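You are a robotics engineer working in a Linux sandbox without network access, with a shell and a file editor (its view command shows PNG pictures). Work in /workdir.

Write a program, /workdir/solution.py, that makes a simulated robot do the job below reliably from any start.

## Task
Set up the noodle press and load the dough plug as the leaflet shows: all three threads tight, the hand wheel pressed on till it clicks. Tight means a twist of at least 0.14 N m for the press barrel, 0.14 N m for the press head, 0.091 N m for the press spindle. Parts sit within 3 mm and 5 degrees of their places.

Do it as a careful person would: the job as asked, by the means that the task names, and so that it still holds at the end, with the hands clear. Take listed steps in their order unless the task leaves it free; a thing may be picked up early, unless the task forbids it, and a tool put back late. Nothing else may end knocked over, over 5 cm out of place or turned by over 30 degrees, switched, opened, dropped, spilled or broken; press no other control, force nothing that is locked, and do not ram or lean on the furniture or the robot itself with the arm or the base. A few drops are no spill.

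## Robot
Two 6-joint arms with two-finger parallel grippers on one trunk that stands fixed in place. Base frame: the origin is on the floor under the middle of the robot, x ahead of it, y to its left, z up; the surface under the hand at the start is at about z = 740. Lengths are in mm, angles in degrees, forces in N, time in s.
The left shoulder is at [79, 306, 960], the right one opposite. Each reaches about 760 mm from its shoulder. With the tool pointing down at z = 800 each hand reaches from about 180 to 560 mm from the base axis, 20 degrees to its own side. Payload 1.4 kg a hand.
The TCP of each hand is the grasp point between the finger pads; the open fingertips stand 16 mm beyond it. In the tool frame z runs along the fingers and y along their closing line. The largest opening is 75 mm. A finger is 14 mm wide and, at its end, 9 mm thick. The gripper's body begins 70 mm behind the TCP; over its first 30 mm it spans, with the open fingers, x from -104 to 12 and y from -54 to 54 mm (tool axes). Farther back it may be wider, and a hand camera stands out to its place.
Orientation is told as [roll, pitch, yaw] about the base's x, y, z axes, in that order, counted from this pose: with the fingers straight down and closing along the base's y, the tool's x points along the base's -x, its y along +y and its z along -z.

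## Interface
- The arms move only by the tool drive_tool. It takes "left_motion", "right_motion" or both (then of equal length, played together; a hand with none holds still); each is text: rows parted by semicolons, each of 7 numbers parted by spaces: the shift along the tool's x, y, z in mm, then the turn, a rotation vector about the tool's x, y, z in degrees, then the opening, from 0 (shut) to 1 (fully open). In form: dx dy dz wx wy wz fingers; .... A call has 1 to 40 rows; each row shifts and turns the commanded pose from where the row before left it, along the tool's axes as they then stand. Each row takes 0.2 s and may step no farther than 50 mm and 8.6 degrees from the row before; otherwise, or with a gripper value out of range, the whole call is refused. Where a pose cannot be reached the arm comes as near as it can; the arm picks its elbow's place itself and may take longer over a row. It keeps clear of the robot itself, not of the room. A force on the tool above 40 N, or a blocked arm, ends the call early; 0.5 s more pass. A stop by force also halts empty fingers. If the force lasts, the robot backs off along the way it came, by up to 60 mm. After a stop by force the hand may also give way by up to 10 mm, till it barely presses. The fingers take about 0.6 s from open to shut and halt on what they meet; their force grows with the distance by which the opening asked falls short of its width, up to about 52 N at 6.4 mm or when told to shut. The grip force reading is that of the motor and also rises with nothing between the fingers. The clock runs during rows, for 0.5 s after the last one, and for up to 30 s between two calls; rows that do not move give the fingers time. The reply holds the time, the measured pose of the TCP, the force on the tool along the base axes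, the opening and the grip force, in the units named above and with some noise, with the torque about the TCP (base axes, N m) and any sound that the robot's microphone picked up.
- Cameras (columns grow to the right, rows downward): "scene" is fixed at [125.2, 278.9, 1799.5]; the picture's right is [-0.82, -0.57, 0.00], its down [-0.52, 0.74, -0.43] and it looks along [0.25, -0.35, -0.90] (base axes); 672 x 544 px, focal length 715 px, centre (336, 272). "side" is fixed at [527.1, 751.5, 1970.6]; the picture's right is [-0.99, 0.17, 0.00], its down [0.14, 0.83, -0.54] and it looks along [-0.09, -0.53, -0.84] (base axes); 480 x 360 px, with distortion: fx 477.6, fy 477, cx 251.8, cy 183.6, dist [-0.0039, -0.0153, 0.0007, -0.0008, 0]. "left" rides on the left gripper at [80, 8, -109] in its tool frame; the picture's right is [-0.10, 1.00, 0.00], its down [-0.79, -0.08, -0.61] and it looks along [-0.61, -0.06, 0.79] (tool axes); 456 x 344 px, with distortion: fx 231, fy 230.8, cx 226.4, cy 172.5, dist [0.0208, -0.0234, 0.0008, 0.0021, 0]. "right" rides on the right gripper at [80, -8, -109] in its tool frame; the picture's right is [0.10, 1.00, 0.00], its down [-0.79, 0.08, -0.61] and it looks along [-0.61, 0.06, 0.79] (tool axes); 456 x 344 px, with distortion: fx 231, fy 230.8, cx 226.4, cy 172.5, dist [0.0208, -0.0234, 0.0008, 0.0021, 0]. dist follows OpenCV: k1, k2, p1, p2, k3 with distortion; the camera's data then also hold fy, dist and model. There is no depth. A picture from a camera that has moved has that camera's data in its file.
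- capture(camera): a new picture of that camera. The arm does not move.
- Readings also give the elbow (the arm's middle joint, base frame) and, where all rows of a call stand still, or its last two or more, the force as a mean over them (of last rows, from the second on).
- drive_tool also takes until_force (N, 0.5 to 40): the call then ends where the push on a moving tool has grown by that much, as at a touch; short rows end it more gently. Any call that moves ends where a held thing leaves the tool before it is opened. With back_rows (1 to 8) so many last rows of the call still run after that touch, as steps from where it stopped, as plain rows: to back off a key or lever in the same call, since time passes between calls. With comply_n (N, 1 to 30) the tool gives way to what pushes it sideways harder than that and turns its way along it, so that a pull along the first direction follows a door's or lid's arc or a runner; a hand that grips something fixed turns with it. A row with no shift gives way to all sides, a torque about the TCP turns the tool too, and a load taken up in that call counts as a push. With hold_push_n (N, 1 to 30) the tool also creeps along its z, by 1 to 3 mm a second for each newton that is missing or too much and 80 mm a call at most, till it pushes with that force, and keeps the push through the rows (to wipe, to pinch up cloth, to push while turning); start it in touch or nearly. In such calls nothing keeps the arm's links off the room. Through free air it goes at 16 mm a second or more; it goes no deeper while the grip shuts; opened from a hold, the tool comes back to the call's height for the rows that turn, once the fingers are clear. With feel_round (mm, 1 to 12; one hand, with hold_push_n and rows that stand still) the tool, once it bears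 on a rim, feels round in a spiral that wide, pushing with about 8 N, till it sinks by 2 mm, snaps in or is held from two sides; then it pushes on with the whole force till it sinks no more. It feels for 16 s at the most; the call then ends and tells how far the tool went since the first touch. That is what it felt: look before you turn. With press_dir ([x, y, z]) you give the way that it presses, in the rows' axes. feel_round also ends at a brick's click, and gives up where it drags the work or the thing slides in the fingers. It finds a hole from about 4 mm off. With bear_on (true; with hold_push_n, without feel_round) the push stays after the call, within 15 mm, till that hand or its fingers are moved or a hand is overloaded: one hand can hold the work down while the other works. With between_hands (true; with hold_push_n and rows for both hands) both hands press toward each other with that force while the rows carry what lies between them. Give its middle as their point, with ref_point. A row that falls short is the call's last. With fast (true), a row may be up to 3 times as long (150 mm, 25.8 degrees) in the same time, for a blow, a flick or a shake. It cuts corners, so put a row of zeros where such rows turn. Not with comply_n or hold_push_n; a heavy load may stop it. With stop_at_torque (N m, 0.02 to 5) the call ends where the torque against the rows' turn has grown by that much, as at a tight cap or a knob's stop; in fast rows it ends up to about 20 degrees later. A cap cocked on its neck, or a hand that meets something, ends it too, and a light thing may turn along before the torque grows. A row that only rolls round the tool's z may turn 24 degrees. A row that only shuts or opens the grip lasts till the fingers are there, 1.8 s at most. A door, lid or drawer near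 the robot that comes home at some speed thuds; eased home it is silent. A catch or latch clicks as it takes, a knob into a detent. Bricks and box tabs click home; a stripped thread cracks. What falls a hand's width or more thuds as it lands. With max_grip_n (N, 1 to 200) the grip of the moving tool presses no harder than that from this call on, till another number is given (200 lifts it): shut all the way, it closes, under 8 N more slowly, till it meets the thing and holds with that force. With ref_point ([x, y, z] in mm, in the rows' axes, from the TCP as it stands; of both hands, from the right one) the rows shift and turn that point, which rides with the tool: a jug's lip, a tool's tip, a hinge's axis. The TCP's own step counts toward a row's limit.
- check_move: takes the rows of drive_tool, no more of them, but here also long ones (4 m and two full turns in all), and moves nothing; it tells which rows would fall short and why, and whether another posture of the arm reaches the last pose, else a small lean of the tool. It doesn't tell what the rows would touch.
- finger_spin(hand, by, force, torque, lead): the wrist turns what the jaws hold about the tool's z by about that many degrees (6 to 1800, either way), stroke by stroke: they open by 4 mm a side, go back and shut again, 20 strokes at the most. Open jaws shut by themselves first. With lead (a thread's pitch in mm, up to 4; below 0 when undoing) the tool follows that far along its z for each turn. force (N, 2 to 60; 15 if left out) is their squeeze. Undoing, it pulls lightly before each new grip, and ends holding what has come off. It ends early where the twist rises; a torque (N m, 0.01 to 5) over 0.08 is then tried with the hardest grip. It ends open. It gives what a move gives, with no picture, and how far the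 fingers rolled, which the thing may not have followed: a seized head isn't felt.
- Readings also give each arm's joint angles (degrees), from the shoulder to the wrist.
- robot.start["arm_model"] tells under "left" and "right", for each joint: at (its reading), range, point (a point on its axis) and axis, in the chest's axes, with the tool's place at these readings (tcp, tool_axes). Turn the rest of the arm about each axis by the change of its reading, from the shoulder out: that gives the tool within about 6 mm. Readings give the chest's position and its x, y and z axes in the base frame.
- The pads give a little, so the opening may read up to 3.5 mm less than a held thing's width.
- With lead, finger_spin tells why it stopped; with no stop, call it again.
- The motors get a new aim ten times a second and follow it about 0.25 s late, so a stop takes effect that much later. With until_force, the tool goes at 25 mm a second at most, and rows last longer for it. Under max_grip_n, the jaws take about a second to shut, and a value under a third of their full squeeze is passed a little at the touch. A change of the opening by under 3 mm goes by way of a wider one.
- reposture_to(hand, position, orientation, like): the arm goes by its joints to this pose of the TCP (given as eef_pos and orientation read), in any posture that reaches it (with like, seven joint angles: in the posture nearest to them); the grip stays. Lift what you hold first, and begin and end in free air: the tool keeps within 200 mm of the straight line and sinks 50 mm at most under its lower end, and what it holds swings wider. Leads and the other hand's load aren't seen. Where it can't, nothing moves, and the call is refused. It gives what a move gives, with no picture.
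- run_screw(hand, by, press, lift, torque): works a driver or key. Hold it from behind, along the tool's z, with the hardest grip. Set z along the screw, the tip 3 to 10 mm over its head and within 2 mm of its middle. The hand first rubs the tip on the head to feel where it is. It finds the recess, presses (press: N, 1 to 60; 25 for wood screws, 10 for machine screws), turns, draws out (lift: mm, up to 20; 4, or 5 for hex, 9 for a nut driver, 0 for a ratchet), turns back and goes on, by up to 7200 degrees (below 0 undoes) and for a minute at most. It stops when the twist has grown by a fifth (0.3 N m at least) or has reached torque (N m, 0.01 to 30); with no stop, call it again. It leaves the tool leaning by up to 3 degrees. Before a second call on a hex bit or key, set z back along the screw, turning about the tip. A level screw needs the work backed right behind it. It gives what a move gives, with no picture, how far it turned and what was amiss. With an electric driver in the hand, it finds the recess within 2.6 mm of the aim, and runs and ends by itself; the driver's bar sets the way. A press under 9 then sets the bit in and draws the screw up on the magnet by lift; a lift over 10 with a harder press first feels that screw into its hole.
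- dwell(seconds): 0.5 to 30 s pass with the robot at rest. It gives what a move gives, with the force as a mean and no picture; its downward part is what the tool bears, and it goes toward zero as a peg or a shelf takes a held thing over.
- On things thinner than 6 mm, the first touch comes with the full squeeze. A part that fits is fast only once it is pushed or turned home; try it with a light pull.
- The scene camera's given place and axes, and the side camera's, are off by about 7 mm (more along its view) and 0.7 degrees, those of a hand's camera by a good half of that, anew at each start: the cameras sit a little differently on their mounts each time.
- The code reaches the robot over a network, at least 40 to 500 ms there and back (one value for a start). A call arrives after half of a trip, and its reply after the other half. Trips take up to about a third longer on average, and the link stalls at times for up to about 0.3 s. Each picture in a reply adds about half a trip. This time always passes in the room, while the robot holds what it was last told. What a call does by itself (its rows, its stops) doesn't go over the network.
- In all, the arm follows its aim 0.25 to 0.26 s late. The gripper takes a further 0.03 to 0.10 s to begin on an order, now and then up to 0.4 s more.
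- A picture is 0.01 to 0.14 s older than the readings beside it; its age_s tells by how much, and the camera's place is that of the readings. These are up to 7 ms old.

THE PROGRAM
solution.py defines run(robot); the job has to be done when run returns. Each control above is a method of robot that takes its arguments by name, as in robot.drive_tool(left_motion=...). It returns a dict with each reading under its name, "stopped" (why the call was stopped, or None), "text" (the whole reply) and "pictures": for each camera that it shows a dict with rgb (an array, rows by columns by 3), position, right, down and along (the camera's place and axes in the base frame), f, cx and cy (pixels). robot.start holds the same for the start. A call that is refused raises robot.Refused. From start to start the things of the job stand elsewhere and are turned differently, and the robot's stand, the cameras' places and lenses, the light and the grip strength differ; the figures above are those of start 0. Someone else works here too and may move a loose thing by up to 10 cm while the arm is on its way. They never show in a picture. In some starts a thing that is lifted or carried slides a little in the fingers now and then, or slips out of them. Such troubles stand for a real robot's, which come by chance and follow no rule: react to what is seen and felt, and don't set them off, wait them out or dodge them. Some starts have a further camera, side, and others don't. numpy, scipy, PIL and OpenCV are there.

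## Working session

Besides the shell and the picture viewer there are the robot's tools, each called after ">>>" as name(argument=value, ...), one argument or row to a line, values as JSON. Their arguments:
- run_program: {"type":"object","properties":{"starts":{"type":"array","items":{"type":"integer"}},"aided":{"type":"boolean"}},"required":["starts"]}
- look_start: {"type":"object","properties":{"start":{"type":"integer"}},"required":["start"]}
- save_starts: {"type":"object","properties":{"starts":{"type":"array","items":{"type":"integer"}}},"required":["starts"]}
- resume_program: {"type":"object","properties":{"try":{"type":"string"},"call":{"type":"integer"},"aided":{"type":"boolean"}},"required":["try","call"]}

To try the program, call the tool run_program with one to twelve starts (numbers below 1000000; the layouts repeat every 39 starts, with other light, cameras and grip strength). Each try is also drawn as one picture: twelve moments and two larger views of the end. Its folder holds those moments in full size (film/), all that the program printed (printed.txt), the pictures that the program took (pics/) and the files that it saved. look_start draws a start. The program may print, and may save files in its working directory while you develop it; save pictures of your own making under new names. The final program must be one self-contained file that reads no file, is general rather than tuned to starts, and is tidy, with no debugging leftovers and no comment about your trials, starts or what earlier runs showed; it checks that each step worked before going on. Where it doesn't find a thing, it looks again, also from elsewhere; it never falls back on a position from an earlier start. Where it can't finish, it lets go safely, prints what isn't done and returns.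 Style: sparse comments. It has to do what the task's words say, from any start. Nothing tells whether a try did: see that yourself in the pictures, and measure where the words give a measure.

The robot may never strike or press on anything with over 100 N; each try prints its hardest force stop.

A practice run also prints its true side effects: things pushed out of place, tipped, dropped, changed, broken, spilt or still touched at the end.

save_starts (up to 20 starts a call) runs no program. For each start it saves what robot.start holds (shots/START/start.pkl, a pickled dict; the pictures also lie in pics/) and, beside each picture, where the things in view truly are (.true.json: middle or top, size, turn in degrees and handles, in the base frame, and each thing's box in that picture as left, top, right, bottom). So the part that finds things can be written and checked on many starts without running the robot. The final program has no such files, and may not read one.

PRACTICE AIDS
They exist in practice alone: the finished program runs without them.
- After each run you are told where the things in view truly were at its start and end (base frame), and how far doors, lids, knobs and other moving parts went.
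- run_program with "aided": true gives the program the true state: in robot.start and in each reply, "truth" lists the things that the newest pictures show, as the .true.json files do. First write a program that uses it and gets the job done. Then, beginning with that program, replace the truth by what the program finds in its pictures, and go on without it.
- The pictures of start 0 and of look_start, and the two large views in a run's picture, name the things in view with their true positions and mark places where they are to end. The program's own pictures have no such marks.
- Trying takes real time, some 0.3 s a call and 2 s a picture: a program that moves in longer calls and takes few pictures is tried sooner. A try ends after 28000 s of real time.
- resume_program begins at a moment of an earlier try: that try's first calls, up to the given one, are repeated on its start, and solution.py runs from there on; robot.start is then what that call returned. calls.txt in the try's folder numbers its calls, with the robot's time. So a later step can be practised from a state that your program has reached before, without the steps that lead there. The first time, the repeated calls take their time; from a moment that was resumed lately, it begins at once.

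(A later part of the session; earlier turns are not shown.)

>>> run_program(
  starts=[64,82,84,76,49,50,51,48,52,53],
  aided=true,
)

```text
start 64: the program ran to its end; ended at 1745 s after 769 calls; force stops 0; side effects: none; picture: runs/040_start64/film.png
truly, at the start (base frame, mm): press foot middle [394.0, -226.0, 756.0], turned 78.0 degrees; noodle dish middle [389.0, -25.0, 754.0], turned 163.0 degrees; press leg middle [549.0, 143.0, 790.0], turned -85.0 degrees; press leg middle [553.0, 93.0, 790.0], turned -85.0 degrees; press leg middle [557.0, 43.0, 790.0], turned -85.0 degrees; press cradle middle [391.0, 167.0, 748.0], turned 78.0 degrees; noodle die middle [336.0, -433.0, 749.0], turned -153.0 degrees; dough plug middle [417.0, -612.0, 760.0], turned 137.0 degrees; piston middle [553.0, -405.0, 755.0], turned -171.0 degrees; press barrel middle [466.0, -395.0, 778.0], turned 142.0 degrees; press head middle [580.0, -488.0, 757.0], turned 67.0 degrees; press spindle middle [752.0, 139.0, 767.0], turned -99.0 degrees; hand wheel middle [550.0, -263.0, 753.0], turned -157.0 degrees; chilli paste pot middle [344.0, 405.0, 753.0], turned -90.0 degrees; pot cap middle [434.0, 405.0, 745.0], turned -90.0 degrees; steamed leaf parcel middle [339.0, 533.0, 753.0], turned -93.0 degrees
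truly, at the end (base frame, mm): press foot middle [394.0, -226.0, 756.0], turned 78.0 degrees; noodle dish middle [394.0, -225.0, 768.0], turned 91.0 degrees; press leg middle [330.0, -212.0, 799.0], turned -126.0 degrees; press leg middle [440.0, -179.0, 799.0], turned -113.0 degrees; press leg middle [414.0, -290.0, 799.0], turned -116.0 degrees; press cradle middle [379.0, -223.0, 837.0], turned 76.0 degrees; noodle die middle [395.0, -228.0, 846.0], turned -94.0 degrees; piston middle [396.0, -228.0, 910.0], turned -136.0 degrees; press barrel middle [395.0, -227.0, 876.0], turned 169.0 degrees; press head middle [395.0, -227.0, 923.0], turned 119.0 degrees; press spindle middle [736.0, 144.0, 753.0], turned -104.0 degrees; hand wheel middle [550.0, -263.0, 753.0], turned -157.0 degrees; chilli paste pot middle [344.0, 405.0, 753.0], turned -90.0 degrees; dough saucer middle [364.0, -530.0, 747.0], turned -90.0 degrees; pot cap middle [434.0, 405.0, 745.0], turned -90.0 degrees; steamed leaf parcel middle [399.0, 533.0, 753.0], turned -86.0 degrees
Trying again, as the spindle could not be gripped.
Trying again, as the spindle could not be reached.
Trying again, as the spindle could not be reached.
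Trying again, as the spindle could not be reached.
Trying again, as the spindle could not be reached.
Trying again, as the spindle could not be reached.
Stopped, as the spindle could not be fitted. Not fitted: spindle, wheel.
cpu 358 calls 770

start 82: the program ran to its end; ended at 1209 s after 555 calls; force stops 0; side effects: none; picture: runs/040_start82/film.png
truly, at the start (base frame, mm): press foot middle [295.0, 33.0, 756.0], turned -78.0 degrees; noodle dish middle [299.0, 213.0, 754.0], turned -94.0 degrees; press leg middle [447.0, 425.0, 790.0], turned -83.0 degrees; press leg middle [453.0, 375.0, 790.0], turned -83.0 degrees; press leg middle [460.0, 326.0, 790.0], turned -83.0 degrees; press cradle middle [308.0, 374.0, 748.0], turned -159.0 degrees; noodle die middle [368.0, -197.0, 749.0], turned 7.0 degrees; dough plug middle [418.0, -298.0, 760.0], turned 175.0 degrees; piston middle [236.0, -113.0, 755.0], turned 77.0 degrees; press barrel middle [207.0, -208.0, 778.0], turned -121.0 degrees; press head middle [443.0, -190.0, 757.0], turned 10.0 degrees; press spindle middle [460.0, 163.0, 767.0], turned -15.0 degrees; hand wheel middle [449.0, -53.0, 753.0], turned -113.0 degrees; chilli paste pot middle [244.0, 605.0, 753.0], turned -90.0 degrees; dough saucer middle [264.0, -330.0, 747.0], turned -90.0 degrees; pot cap middle [334.0, 605.0, 745.0], turned -90.0 degrees
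truly, at the end (base frame, mm): press foot middle [295.0, 33.0, 756.0], turned -78.0 degrees; noodle dish middle [295.0, 32.0, 768.0], turned -87.0 degrees; press leg middle [250.0, 83.0, 798.0], turned -161.0 degrees; press leg middle [359.0, 47.0, 798.0], turned -152.0 degrees; press leg middle [274.0, -29.0, 798.0], turned -167.0 degrees; press cradle middle [289.0, 18.0, 837.0], turned 162.0 degrees; noodle die middle [294.0, 33.0, 846.0], turned 48.0 degrees; dough plug middle [293.0, 32.0, 875.0], turned -128.0 degrees; piston middle [295.0, 34.0, 910.0], turned -17.0 degrees; press barrel middle [295.0, 33.0, 876.0], turned -38.0 degrees; press head middle [295.0, 33.0, 923.0], turned 94.0 degrees; press spindle middle [295.0, 33.0, 954.0], turned -7.0 degrees; hand wheel middle [295.0, 33.0, 984.0], turned -96.0 degrees; dough saucer middle [264.0, -330.0, 747.0], turned -90.0 degrees; pin rack middle [456.0, 351.0, 753.0], turned -83.0 degrees; chilli paste pot middle [244.0, 605.0, 753.0], turned -90.0 degrees
cpu 153 calls 556

start 84: the program ran to its end; ended at 1337 s after 602 calls; force stops 0; side effects: none; picture: runs/040_start84/film.png
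truly, at the start (base frame, mm): press foot middle [363.0, -208.0, 756.0], turned -1.0 degrees; noodle dish middle [399.0, -4.0, 754.0], turned 118.0 degrees; press leg middle [566.0, 264.0, 790.0], turned -87.0 degrees; press leg middle [569.0, 215.0, 790.0], turned -87.0 degrees; press leg middle [571.0, 165.0, 790.0], turned -87.0 degrees; press cradle middle [442.0, 259.0, 748.0], turned -87.0 degrees; noodle die middle [339.0, -375.0, 749.0], turned 108.0 degrees; dough plug middle [324.0, -589.0, 760.0], turned 135.0 degrees; piston middle [441.0, -339.0, 755.0], turned 178.0 degrees; press barrel middle [482.0, -485.0, 778.0], turned 121.0 degrees; press head middle [515.0, -44.0, 757.0], turned 120.0 degrees; press spindle middle [439.0, 97.0, 767.0], turned 31.0 degrees; hand wheel middle [533.0, -280.0, 753.0], turned 85.0 degrees; chilli paste pot middle [344.0, 455.0, 753.0], turned -90.0 degrees; pot cap middle [434.0, 455.0, 745.0], turned -90.0 degrees; dough saucer middle [364.0, -480.0, 747.0], turned -90.0 degrees
truly, at the end (base frame, mm): press foot middle [363.0, -208.0, 756.0], turned -1.0 degrees; noodle dish middle [364.0, -207.0, 768.0], turned 58.0 degrees; press leg middle [365.0, -142.0, 799.0], turned -134.0 degrees; press leg middle [305.0, -240.0, 799.0], turned -157.0 degrees; press leg middle [420.0, -242.0, 799.0], turned -139.0 degrees; press cradle middle [377.0, -216.0, 837.0], turned -121.0 degrees; noodle die middle [364.0, -207.0, 846.0], turned 127.0 degrees; dough plug middle [364.0, -205.0, 875.0], turned 140.0 degrees; piston middle [363.0, -209.0, 910.0], turned -166.0 degrees; press barrel middle [363.0, -208.0, 876.0], turned 129.0 degrees; press head middle [363.0, -208.0, 923.0], turned 134.0 degrees; press spindle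 middle [363.0, -208.0, 954.0], turned 11.0 degrees; hand wheel middle [363.0, -208.0, 984.0], turned 45.0 degrees; chilli paste pot middle [344.0, 455.0, 753.0], turned -90.0 degrees; dough saucer middle [364.0, -480.0, 747.0], turned -90.0 degrees; pot cap middle [434.0, 455.0, 745.0], turned -90.0 degrees
Trying again, as the cradle cannot be brought to its place.
cpu 195 calls 603

start 76: the program ran to its end; ended at 1461 s after 651 calls; force stops 0; side effects: none; picture: runs/040_start76/film.png
truly, at the start (base frame, mm): press foot middle [415.0, 49.0, 756.0], turned -87.0 degrees; noodle dish middle [361.0, 219.0, 754.0], turned -101.0 degrees; press leg middle [581.0, 388.0, 790.0], turned -98.0 degrees; press leg middle [573.0, 338.0, 790.0], turned -98.0 degrees; press leg middle [566.0, 289.0, 790.0], turned -98.0 degrees; press cradle middle [371.0, 399.0, 748.0], turned 114.0 degrees; noodle die middle [369.0, -106.0, 749.0], turned 9.0 degrees; dough plug middle [357.0, -203.0, 760.0], turned 163.0 degrees; piston middle [562.0, 58.0, 755.0], turned -120.0 degrees; press barrel middle [452.0, -113.0, 778.0], turned 86.0 degrees; press head middle [484.0, -282.0, 757.0], turned -125.0 degrees; press spindle middle [613.0, 334.0, 767.0], turned 118.0 degrees; hand wheel middle [543.0, -163.0, 753.0], turned -50.0 degrees; chilli paste pot middle [344.0, 605.0, 753.0], turned -90.0 degrees; pot cap middle [434.0, 605.0, 745.0], turned -90.0 degrees; dough saucer middle [364.0, -330.0, 747.0], turned -90.0 degrees
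truly, at the end (base frame, mm): press foot middle [415.0, 49.0, 756.0], turned -87.0 degrees; noodle dish middle [415.0, 51.0, 768.0], turned -71.0 degrees; press leg middle [379.0, 105.0, 798.0], turned -140.0 degrees; press leg middle [385.0, -9.0, 798.0], turned -136.0 degrees; press leg middle [481.0, 53.0, 799.0], turned -141.0 degrees; press cradle middle [406.0, 63.0, 837.0], turned 33.0 degrees; noodle die middle [416.0, 50.0, 846.0], turned 122.0 degrees; dough plug middle [414.0, 48.0, 875.0], turned -169.0 degrees; piston middle [415.0, 50.0, 910.0], turned -122.0 degrees; press barrel middle [415.0, 49.0, 876.0], turned 119.0 degrees; press head middle [415.0, 49.0, 923.0], turned -27.0 degrees; press spindle middle [415.0, 49.0, 954.0], turned 140.0 degrees; hand wheel middle [415.0, 49.0, 984.0], turned -49.0 degrees; dough saucer middle [364.0, -330.0, 747.0], turned -90.0 degrees; chilli paste pot middle [344.0, 605.0, 753.0], turned -90.0 degrees; pot cap middle [434.0, 605.0, 745.0], turned -90.0 degrees
cpu 165 calls 652

start 49: the program ran to its end; ended at 1185 s after 540 calls; force stops 0; side effects: none; picture: runs/040_start49/film.png
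truly, at the start (base frame, mm): press foot middle [283.0, -118.0, 756.0], turned -92.0 degrees; noodle dish middle [314.0, 119.0, 754.0], turned 99.0 degrees; press leg middle [431.0, 269.0, 790.0], turned -82.0 degrees; press leg middle [438.0, 220.0, 790.0], turned -82.0 degrees; press leg middle [446.0, 170.0, 790.0], turned -82.0 degrees; press cradle middle [245.0, 348.0, 748.0], turned 1.0 degrees; noodle die middle [452.0, -161.0, 749.0], turned 129.0 degrees; dough plug middle [477.0, -309.0, 760.0], turned 161.0 degrees; piston middle [351.0, -267.0, 755.0], turned -42.0 degrees; press barrel middle [461.0, -439.0, 778.0], turned -100.0 degrees; press head middle [293.0, -355.0, 757.0], turned 169.0 degrees; press spindle middle [361.0, 29.0, 767.0], turned 109.0 degrees; hand wheel middle [426.0, -60.0, 753.0], turned -171.0 degrees; chilli paste pot middle [244.0, 455.0, 753.0], turned -90.0 degrees; pot cap middle [334.0, 455.0, 745.0], turned -90.0 degrees; thumb nut middle [439.0, 460.0, 748.0], turned -90.0 degrees
truly, at the end (base frame, mm): press foot middle [283.0, -118.0, 756.0], turned -92.0 degrees; noodle dish middle [282.0, -117.0, 768.0], turned 157.0 degrees; press leg middle [251.0, -60.0, 798.0], turned -147.0 degrees; press leg middle [349.0, -120.0, 798.0], turned -150.0 degrees; press leg middle [248.0, -175.0, 798.0], turned -166.0 degrees; press cradle middle [299.0, -119.0, 837.0], turned -92.0 degrees; noodle die middle [284.0, -118.0, 846.0], turned 151.0 degrees; dough plug middle [284.0, -117.0, 875.0], turned -157.0 degrees; piston middle [283.0, -119.0, 910.0], turned -6.0 degrees; press barrel middle [283.0, -118.0, 876.0], turned -77.0 degrees; press head middle [283.0, -118.0, 923.0], turned -133.0 degrees; press spindle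 middle [283.0, -118.0, 954.0], turned 175.0 degrees; hand wheel middle [283.0, -118.0, 984.0], turned -118.0 degrees; chilli paste pot middle [244.0, 455.0, 753.0], turned -90.0 degrees; dough saucer middle [264.0, -480.0, 747.0], turned -90.0 degrees; pot cap middle [334.0, 455.0, 745.0], turned -90.0 degrees
cpu 162 calls 541

start 50: the program ran to its end; ended at 1473 s after 695 calls; force stops 0; side effects: none; picture: runs/040_start50/film.png
truly, at the start (base frame, mm): press foot middle [375.0, -32.0, 756.0], turned 106.0 degrees; noodle dish middle [344.0, 173.0, 754.0], turned 161.0 degrees; press leg middle [492.0, 368.0, 790.0], turned -88.0 degrees; press leg middle [494.0, 318.0, 790.0], turned -88.0 degrees; press leg middle [496.0, 268.0, 790.0], turned -88.0 degrees; press cradle middle [355.0, 393.0, 748.0], turned -4.0 degrees; noodle die middle [255.0, -278.0, 749.0], turned -30.0 degrees; dough plug middle [508.0, -296.0, 760.0], turned 73.0 degrees; piston middle [422.0, -309.0, 755.0], turned 127.0 degrees; press barrel middle [543.0, -68.0, 778.0], turned 100.0 degrees; press head middle [391.0, -229.0, 757.0], turned 173.0 degrees; press spindle middle [585.0, 279.0, 767.0], turned -16.0 degrees; hand wheel middle [522.0, -203.0, 753.0], turned -86.0 degrees; dough saucer middle [314.0, -380.0, 747.0], turned -90.0 degrees; pin rack middle [495.0, 293.0, 753.0], turned -88.0 degrees; leaflet middle [696.0, 10.0, 873.0], turned -90.0 degrees
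truly, at the end (base frame, mm): press foot middle [375.0, -32.0, 756.0], turned 106.0 degrees; noodle dish middle [374.0, -32.0, 768.0], turned 127.0 degrees; press leg middle [390.0, 32.0, 798.0], turned -144.0 degrees; press leg middle [312.0, -51.0, 798.0], turned -155.0 degrees; press leg middle [423.0, -77.0, 798.0], turned -138.0 degrees; press cradle middle [379.0, -16.0, 837.0], turned -14.0 degrees; noodle die middle [375.0, -31.0, 846.0], turned -3.0 degrees; dough plug middle [373.0, -33.0, 875.0], turned 116.0 degrees; piston middle [374.0, -32.0, 910.0], turned 164.0 degrees; press barrel middle [375.0, -32.0, 876.0], turned 26.0 degrees; press head middle [375.0, -32.0, 923.0], turned -110.0 degrees; press spindle middle [375.0, -32.0, 954.0], turned -71.0 degrees; hand wheel middle [375.0, -32.0, 984.0], turned -51.0 degrees; dough saucer middle [314.0, -380.0, 747.0], turned -90.0 degrees; chilli paste pot middle [294.0, 555.0, 753.0], turned -90.0 degrees; pot cap middle [384.0, 555.0, 745.0], turned -90.0 degrees
Trying again, as the left arm stopped in row 15 (left hand): the held thing left the tool; the commanded pose is now the measured one.
Trying again, as the right arm stopped in row 9 (right hand): the held thing left the tool; the commanded pose is now the measured one.
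cpu 201 calls 696

start 51: the program ran to its end; ended at 1012 s after 458 calls; force stops 0; side effects: none; picture: runs/040_start51/film.png
truly, at the start (base frame, mm): press foot middle [323.0, -31.0, 756.0], turned -91.0 degrees; noodle dish middle [396.0, 149.0, 754.0], turned 93.0 degrees; press leg middle [509.0, 350.0, 790.0], turned -97.0 degrees; press leg middle [503.0, 300.0, 790.0], turned -97.0 degrees; press leg middle [497.0, 250.0, 790.0], turned -97.0 degrees; press cradle middle [333.0, 302.0, 748.0], turned 32.0 degrees; noodle die middle [277.0, -160.0, 749.0], turned 101.0 degrees; dough plug middle [312.0, -459.0, 760.0], turned 26.0 degrees; piston middle [318.0, -243.0, 755.0], turned 144.0 degrees; press barrel middle [480.0, 10.0, 778.0], turned 7.0 degrees; press head middle [488.0, -143.0, 757.0], turned -133.0 degrees; press spindle middle [516.0, 88.0, 767.0], turned -10.0 degrees; hand wheel middle [499.0, -331.0, 753.0], turned -81.0 degrees; pin rack middle [500.0, 275.0, 753.0], turned -97.0 degrees; dough saucer middle [379.0, -441.0, 747.0], turned -124.0 degrees; leaflet middle [675.0, -29.0, 873.0], turned -87.0 degrees
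truly, at the end (base frame, mm): press foot middle [323.0, -31.0, 756.0], turned -91.0 degrees; noodle dish middle [321.0, -29.0, 768.0], turned 51.0 degrees; press leg middle [509.0, 350.0, 790.0], turned -97.0 degrees; press leg middle [503.0, 300.0, 790.0], turned -97.0 degrees; press leg middle [399.0, 256.0, 746.0], turned -41.0 degrees; press cradle middle [332.0, 302.0, 748.0], turned 33.0 degrees; noodle die middle [277.0, -160.0, 749.0], turned 101.0 degrees; dough plug middle [312.0, -459.0, 760.0], turned 26.0 degrees; piston middle [318.0, -243.0, 755.0], turned 144.0 degrees; press barrel middle [480.0, 10.0, 778.0], turned 7.0 degrees; press head middle [488.0, -143.0, 757.0], turned -133.0 degrees; press spindle middle [516.0, 88.0, 767.0], turned -10.0 degrees; hand wheel middle [499.0, -331.0, 753.0], turned -81.0 degrees; dough saucer middle [379.0, -441.0, 747.0], turned -124.0 degrees; chilli paste pot middle [294.0, 555.0, 753.0], turned -90.0 degrees; pot cap middle [384.0, 555.0, 745.0], turned -90.0 degrees
Trying again, as the leg did not go in.
Trying again, as the leg did not go in.
Trying again, as the leg did not go in.
Stopped, as the leg could not be fitted. Not fitted: leg, leg, leg, cradle, die, barrel, plug, piston, head, spindle, wheel.
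cpu 94 calls 459

start 48: the program ran to its end; ended at 1327 s after 581 calls; force stops 0; side effects: none; picture: runs/040_start48/film.png
truly, at the start (base frame, mm): press foot middle [443.0, -120.0, 756.0], turned -95.0 degrees; noodle dish middle [472.0, 63.0, 754.0], turned 144.0 degrees; press leg middle [601.0, 179.0, 790.0], turned -93.0 degrees; press leg middle [598.0, 129.0, 790.0], turned -93.0 degrees; press leg middle [595.0, 79.0, 790.0], turned -93.0 degrees; press cradle middle [501.0, 312.0, 748.0], turned 147.0 degrees; noodle die middle [399.0, -306.0, 749.0], turned -149.0 degrees; dough plug middle [447.0, -564.0, 760.0], turned 146.0 degrees; piston middle [653.0, -421.0, 755.0], turned -116.0 degrees; press barrel middle [528.0, -378.0, 778.0], turned 96.0 degrees; press head middle [606.0, -187.0, 757.0], turned 22.0 degrees; press spindle middle [615.0, -41.0, 767.0], turned 4.0 degrees; hand wheel middle [578.0, -284.0, 753.0], turned 34.0 degrees; chilli paste pot middle [394.0, 455.0, 753.0], turned -90.0 degrees; pot cap middle [484.0, 455.0, 745.0], turned -90.0 degrees; steamed leaf parcel middle [389.0, 583.0, 753.0], turned -93.0 degrees
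truly, at the end (base frame, mm): press foot middle [444.0, -120.0, 756.0], turned -95.0 degrees; noodle dish middle [444.0, -120.0, 768.0], turned 136.0 degrees; press leg middle [415.0, -60.0, 799.0], turned -133.0 degrees; press leg middle [405.0, -174.0, 799.0], turned -147.0 degrees; press leg middle [509.0, -125.0, 798.0], turned -123.0 degrees; press cradle middle [433.0, -133.0, 837.0], turned 145.0 degrees; noodle die middle [443.0, -120.0, 846.0], turned -133.0 degrees; piston middle [443.0, -121.0, 910.0], turned -69.0 degrees; press barrel middle [443.0, -120.0, 876.0], turned 142.0 degrees; press head middle [443.0, -120.0, 923.0], turned 78.0 degrees; press spindle middle [443.0, -120.0, 954.0], turned 86.0 degrees; hand wheel middle [443.0, -120.0, 984.0], turned 58.0 degrees; chilli paste pot middle [394.0, 455.0, 753.0], turned -90.0 degrees; dough saucer middle [451.0, -494.0, 747.0], turned -112.0 degrees; steamed leaf parcel middle [389.0, 583.0, 753.0], turned -93.0 degrees; pot cap middle [484.0, 455.0, 745.0], turned -90.0 degrees
cpu 154 calls 582

start 52: the program ran to its end; ended at 1389 s after 602 calls; force stops 0; side effects: none; picture: runs/040_start52/film.png
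truly, at the start (base frame, mm): press foot middle [408.0, -81.0, 756.0], turned -90.0 degrees; noodle dish middle [313.0, 167.0, 754.0], turned -98.0 degrees; press leg middle [481.0, 339.0, 790.0], turned -93.0 degrees; press leg middle [478.0, 289.0, 790.0], turned -93.0 degrees; press leg middle [475.0, 239.0, 790.0], turned -93.0 degrees; press cradle middle [319.0, 340.0, 748.0], turned 79.0 degrees; noodle die middle [318.0, 52.0, 749.0], turned 4.0 degrees; dough plug middle [355.0, -424.0, 765.0], turned -111.0 degrees; piston middle [535.0, -46.0, 755.0], turned 167.0 degrees; press barrel middle [398.0, -278.0, 778.0], turned -87.0 degrees; press head middle [507.0, -469.0, 757.0], turned 52.0 degrees; press spindle middle [286.0, -66.0, 767.0], turned -143.0 degrees; hand wheel middle [575.0, -321.0, 753.0], turned -56.0 degrees; dough saucer middle [355.0, -424.0, 747.0], turned -111.0 degrees; pin rack middle [477.0, 264.0, 753.0], turned -93.0 degrees; leaflet middle [688.0, -50.0, 873.0], turned -90.0 degrees
truly, at the end (base frame, mm): press foot middle [408.0, -81.0, 756.0], turned -90.0 degrees; noodle dish middle [408.0, -83.0, 768.0], turned -115.0 degrees; press leg middle [374.0, -24.0, 798.0], turned -140.0 degrees; press leg middle [376.0, -139.0, 798.0], turned -142.0 degrees; press leg middle [474.0, -80.0, 798.0], turned -136.0 degrees; press cradle middle [399.0, -67.0, 837.0], turned 30.0 degrees; noodle die middle [408.0, -81.0, 846.0], turned -6.0 degrees; dough plug middle [407.0, -81.0, 875.0], turned -50.0 degrees; piston middle [407.0, -81.0, 910.0], turned 148.0 degrees; press barrel middle [408.0, -81.0, 876.0], turned -32.0 degrees; press head middle [408.0, -81.0, 923.0], turned 141.0 degrees; press spindle middle [408.0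, -81.0, 954.0], turned -113.0 degrees; hand wheel middle [408.0, -81.0, 984.0], turned -7.0 degrees; chilli paste pot middle [294.0, 505.0, 753.0], turned -90.0 degrees; dough saucer middle [355.0, -424.0, 747.0], turned -111.0 degrees; pot cap middle [384.0, 505.0, 745.0], turned -90.0 degrees
Trying again, as the left arm stopped in row 19 (left hand): the held thing left the tool; the commanded pose is now the measured one.
cpu 187 calls 603

start 53: the program ran to its end; ended at 1284 s after 576 calls; force stops 0; side effects: none; picture: runs/040_start53/film.png
truly, at the start (base frame, mm): press foot middle [393.0, -55.0, 756.0], turned -10.0 degrees; noodle dish middle [268.0, 167.0, 754.0], turned -51.0 degrees; press leg middle [421.0, 245.0, 790.0], turned -80.0 degrees; press leg middle [429.0, 196.0, 790.0], turned -80.0 degrees; press leg middle [438.0, 146.0, 790.0], turned -80.0 degrees; press cradle middle [258.0, 323.0, 748.0], turned 11.0 degrees; noodle die middle [221.0, -83.0, 749.0], turned -70.0 degrees; dough plug middle [490.0, -338.0, 760.0], turned 29.0 degrees; piston middle [285.0, -331.0, 755.0], turned -14.0 degrees; press barrel middle [257.0, -240.0, 778.0], turned -174.0 degrees; press head middle [364.0, -334.0, 757.0], turned -177.0 degrees; press spindle middle [434.0, 318.0, 767.0], turned 68.0 degrees; hand wheel middle [387.0, -221.0, 753.0], turned -89.0 degrees; chilli paste pot middle [244.0, 505.0, 753.0], turned -90.0 degrees; pot cap middle [334.0, 505.0, 745.0], turned -90.0 degrees; thumb nut middle [439.0, 510.0, 748.0], turned -90.0 degrees
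truly, at the end (base frame, mm): press foot middle [393.0, -55.0, 756.0], turned -10.0 degrees; noodle dish middle [394.0, -54.0, 768.0], turned 179.0 degrees; press leg middle [404.0, 10.0, 799.0], turned -114.0 degrees; press leg middle [332.0, -78.0, 798.0], turned -45.0 degrees; press leg middle [444.0, -97.0, 798.0], turned -126.0 degrees; press cradle middle [396.0, -39.0, 837.0], turned -10.0 degrees; noodle die middle [394.0, -55.0, 846.0], turned -20.0 degrees; piston middle [393.0, -56.0, 910.0], turned 60.0 degrees; press barrel middle [393.0, -55.0, 876.0], turned 176.0 degrees; press head middle [393.0, -55.0, 923.0], turned -85.0 degrees; press spindle middle [393.0, -55.0, 954.0], turned 30.0 degrees; hand wheel middle [393.0, -55.0, 984.0], turned -59.0 degrees; dough saucer middle [264.0, -430.0, 747.0], turned -90.0 degrees; chilli paste pot middle [244.0, 505.0, 753.0], turned -90.0 degrees; pot cap middle [334.0, 505.0, 745.0], turned -90.0 degrees; thumb nut middle [439.0, 510.0, 748.0], turned -90.0 degrees
cpu 157 calls 577
```

```bash
cd /workdir; ls; ls runs | tail -15; wc -l src/*.py; cat tmp/tr.sh
```

```text
build.py
dev
mont.py
pics
press.py
runs
shots
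solution.py
src
start0
tmp
trace.txt
038_start47
039_start37
039_start41
039_start43
039_start45
040_start48
040_start49
040_start50
040_start51
040_start52
040_start53
040_start64
040_start76
040_start82
040_start84
   116 src/a_geometry.py
   137 src/b_shapes.py
   221 src/c_vision.py
   274 src/d_arm.py
   225 src/e_scene.py
   398 src/f_finding.py
   291 src/g_plan.py
   459 src/h_job.py
  2121 total
#!/bin/bash
# tr.sh RUN FROM TO : condensed trace
awk -v a=$2 -v b=$3 '$1>=a && $1<=b && $1 ~ /^[0-9]+$/' runs/${1%_*}_start${1#*_}/trace.txt | grep -v "    play [0-9]*  F\|transfer TROUBLE\|put TROUBLE\|  shut \|feel_round r" | awk '{ $2=""; print }' | uniq | cut -c1-${4:-175}
```

```bash
cd /workdir; for s in 51 64 84; do echo "=== $s"; grep -n -E '!!|TROUBLE|========' runs/040_start$s/printed.txt | cut -c1-200 | head -60; done
```

```text
=== 51
=== 64
=== 84
```

```bash
cd /workdir; for s in 51 64 84; do echo "=== $s"; grep -E '!!|TROUBLE|========' runs/040_start$s/trace.txt | cut -c1-200 | head -60; done; ls runs/040_start51
```

```text
=== 51
 102  169.6 fit_part ======== dish cpu48
 130  250.3 fit_part ======== leg cpu54
 142  269.3   load q0.62/76 best0.87 of 141  !! slid d [0.0 -4.6 -11.9 -6.5 0.1 0.0] [496.0 251.6 763.8] y83 l5.5 true[495 251 758] t1 err[1.0 0.6 5.8]
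 163  329.8   sink !! False off[-0.8 0.6 3.4] F[3 -3 6] Mz0.01 w10.7 z835.7 true[390 -32 754] t3 err[-2.0 0.8 2.5]
 182  380.9   sink !! False off[-1.0 0.7 3.1] F[1 -2 7] Mz0.00 w10.7 z835.4 true[390 -32 754] t3 err[-2.0 0.7 2.7]
 201  431.6   sink !! False off[-1.4 0.2 3.5] F[4 -4 7] Mz0.01 w10.7 z835.7 true[390 -32 754] t3 err[-1.9 0.5 3.0]
 202  434.2 put TROUBLE the leg did not go in
 202  434.2 transfer TROUBLE the leg did not go in
 202  434.2 recover !! leg true[390 -32 774] t2 err[-1.5 -0.3 6.7]
 203  436.3 put !! halt Step w12 [491.5 200.9 746.0] y83 l0.0
 241  526.6   sink !! False off[-1.2 -1.1 22.5] F[-2 0 5] Mz-0.02 w10.7 z847.1 true[491 201 766] t3 err[-3.4 1.2 2.4]
 279  614.9   sink !! False off[0.6 -1.6 21.8] F[2 0 5] Mz0.03 w10.7 z846.6 true[492 200 765] t3 err[-2.9 0.2 3.0]
 319  707.3   sink !! False off[-0.8 -1.1 22.2] F[-1 0 4] Mz-0.01 w10.7 z847.5 true[490 200 765] t3 err[-2.6 0.9 3.8]
 320  709.1 put TROUBLE the leg did not go in
 320  709.1 recover TROUBLE the leg did not go in
 320  709.1 recover !! leg true[489 200 770] t3 err[-1.9 1.6 4.8]
 321  711.1 put !! halt Step w12 [487.8 202.3 746.7] y83 l0.0
 361  801.4   sink !! False off[-0.7 -1.2 22.0] F[-0 0 4] Mz-0.03 w10.7 z847.0 true[490 201 765] t3 err[-2.3 0.9 3.4]
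 403  894.7   sink !! False off[-1.7 -1.2 22.6] F[1 -0 6] Mz-0.01 w10.7 z847.1 true[490 202 765] t3 err[-3.4 0.3 3.4]
 453 1001.3   sink !! False off[-0.4 -1.3 23.1] F[2 -0 10] Mz0.01 w10.7 z846.6 true[493 201 766] t2 err[-3.8 0.8 2.1]
 454 1003.1 put TROUBLE the leg did not go in
 454 1003.1 recover TROUBLE the leg did not go in
 454 1003.1 fit_part TROUBLE the leg could not be fitted
 455 1004.8     play 11 !!  force on the tool changed by as much as was asked F[-0 -1 -0] Mz-0.02 w10.7 z848.8 q5 -3 lag[0.0 0.0 0.0 0.0 0.0 0.0] true[493 201 766] t2 err[-3.5 0.8 4.3]
=== 64
 158  289.5 fit_part ======== dish cpu73
 186  353.6 fit_part ======== leg cpu81
 219  417.0 fit_part ======== leg cpu88
 250  477.8 fit_part ======== leg cpu95
 256  490.5   close_in !! False
 290  554.0 fit_part ======== cradle cpu103
 320  627.1 fit_part ======== die cpu120
 346  677.7 fit_part ======== barrel cpu127
 402  810.9 fit_part ======== plug cpu137
 430  864.8 fit_part ======== piston cpu142
 463  924.4 fit_part ======== head cpu148
 531 1069.7 search !! spindle cpu155
 603 1361.9   search !! True [752.2 143.3 739.3] y-0 l2.3 true[752 139 740] t0 err[0.2 4.3 -0.7] cpu270
 603 1361.9 fit_part ======== spindle cpu270
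 621 1407.1 look_for !! spindle
 629 1419.2 search !! spindle cpu278
 640 1439.9   search !! True [748.4 134.9 745.5] y152 l77.3 true[736 144 738] t90 err[12.4 -9.1 7.5] cpu294
 640 1439.9   close_in !! False
 643 1464.0 search !! spindle cpu294
 654 1484.4   search !! True [750.5 135.3 743.9] y147 l78.1 true[736 144 738] t90 err[14.5 -8.7 5.9] cpu310
 654 1484.4   close_in !! False
 662 1516.2   close_in !! False
 683 1547.0   close_in !! False
 683 1547.0 take_hold TROUBLE the spindle could not be gripped
 683 1547.0 transfer TROUBLE the spindle could not be gripped
 683 1547.0 recover !! spindle true[736 144 738] t90 err[8.7 1.6 8.5]
 684 1548.4 look_for !! head
 709 1598.2   close_in !! False
 731 1630.7   close_in !! False
 731 1630.7 take_hold TROUBLE the spindle could not be reached
 731 1630.7 transfer TROUBLE the spindle could not be reached
 731 1630.7 recover !! spindle true[736 144 738] t90 err[17.1 -0.8 8.8]
 732 1632.2 look_for !! head
 735 1639.7 take_hold TROUBLE the spindle could not be reached
 735 1639.7 transfer TROUBLE the spindle could not be reached
 735 1639.7 recover !! spindle true[736 144 738] t90 err[17.1 -0.8 8.8]
 736 1640.9 look_for !! head
 738 1642.8 search !! spindle cpu320
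 750 1675.6   search !! True [747.3 139.6 740.1] y155 l69.9 true[736 144 738] t90 err[11.3 -4.4 2.1] cpu335
 750 1675.6 take_hold TROUBLE the spindle could not be reached
 750 1675.6 transfer TROUBLE the spindle could not be reached
 750 1675.6 recover !! spindle true[736 144 738] t90 err[11.3 -4.4 2.1]
 750 1675.6 look_for !! head
 755 1703.0 search !! spindle cpu343
 766 1723.4   search !! True [752.8 134.3 740.1] y142 l77.4 true[736 144 738] t90 err[16.8 -9.7 2.1] cpu358
 766 1723.4   close_in !! False
 766 1723.4 take_hold TROUBLE the spindle could not be reached
 766 1723.4 transfer TROUBLE the spindle could not be reached
 766 1723.4 recover !! spindle true[736 144 738] t90 err[16.8 -9.7 2.1]
 766 1723.4 look_for !! head
 768 1741.3 take_hold TROUBLE the spindle could not be reached
 768 1741.3 transfer TROUBLE the spindle could not be reached
 768 1741.3 fit_part TROUBLE the spindle could not be fitted
=== 84
  70  109.1 fit_part ======== dish cpu47
 101  195.0 fit_part ======== leg cpu53
 133  258.1 fit_part ======== leg cpu59
 143  274.1   load q0.84/83 best0.89 of 81  !! slid d [0.1 -8.6 -2.4 -0.1 0.1 0.0] [560.5 218.0 770.5] y94 l1.1 true[562 216 773] t1 err[-1.5 2.0 -2.5]
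 164  322.1 fit_part ======== leg cpu65
 174  338.3   load q0.71/76 best0.85 of 141  !! slid d [1.1 -4.9 -9.2 2.8 -0.6 -0.2] [560.2 267.4 765.6] y94 l3.5 true[565 264 767] t4 err[-4.8 3.4 -1.4]
 195  384.7 fit_part ======== cradle cpu72
 235  491.9   sink !! False off[-0.7 0.7 6.8] F[-1 1 7] Mz0.08 w47.9 z862.3 true[363 -210 828] t8 err[-0.9 3.7 7.5]
 239  498.1   load q0.52/441 best0.72 of 141  !! slid d [2.1 -0.0 -3.5 -0.4 -7.9 -3.3] [363.0 -204.6 870.4] y-35 l6.8 true[361 -207 864] t6 err[1.5 1.9 6.4]
 239  498.1 line_up TROUBLE the cradle cannot be brought to its place
 239  498.1 put TROUBLE the cradle cannot be brought to its place
 239  498.1 transfer TROUBLE the cradle cannot be brought to its place
 239  498.1 recover !! cradle true[361 -207 864] t6 err[1.5 1.9 6.4]
 240  512.1 put !! halt Step w50 [400.4 238.0 740.0] y0 l0.0
 253  545.7 look_for !! foot
 287  635.3 fit_part ======== die cpu138
 315  690.6 fit_part ======== barrel cpu145
 374  833.9 fit_part ======== plug cpu156
 402  892.5 fit_part ======== piston cpu163
 430  947.8 fit_part ======== head cpu169
 495 1098.4 fit_part ======== spindle cpu181
 573 1277.1 fit_part ======== wheel cpu189
calls.txt
film
film.png
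keep.pkl
log.pkl
pics
printed.txt
solution.py
trace.txt
```

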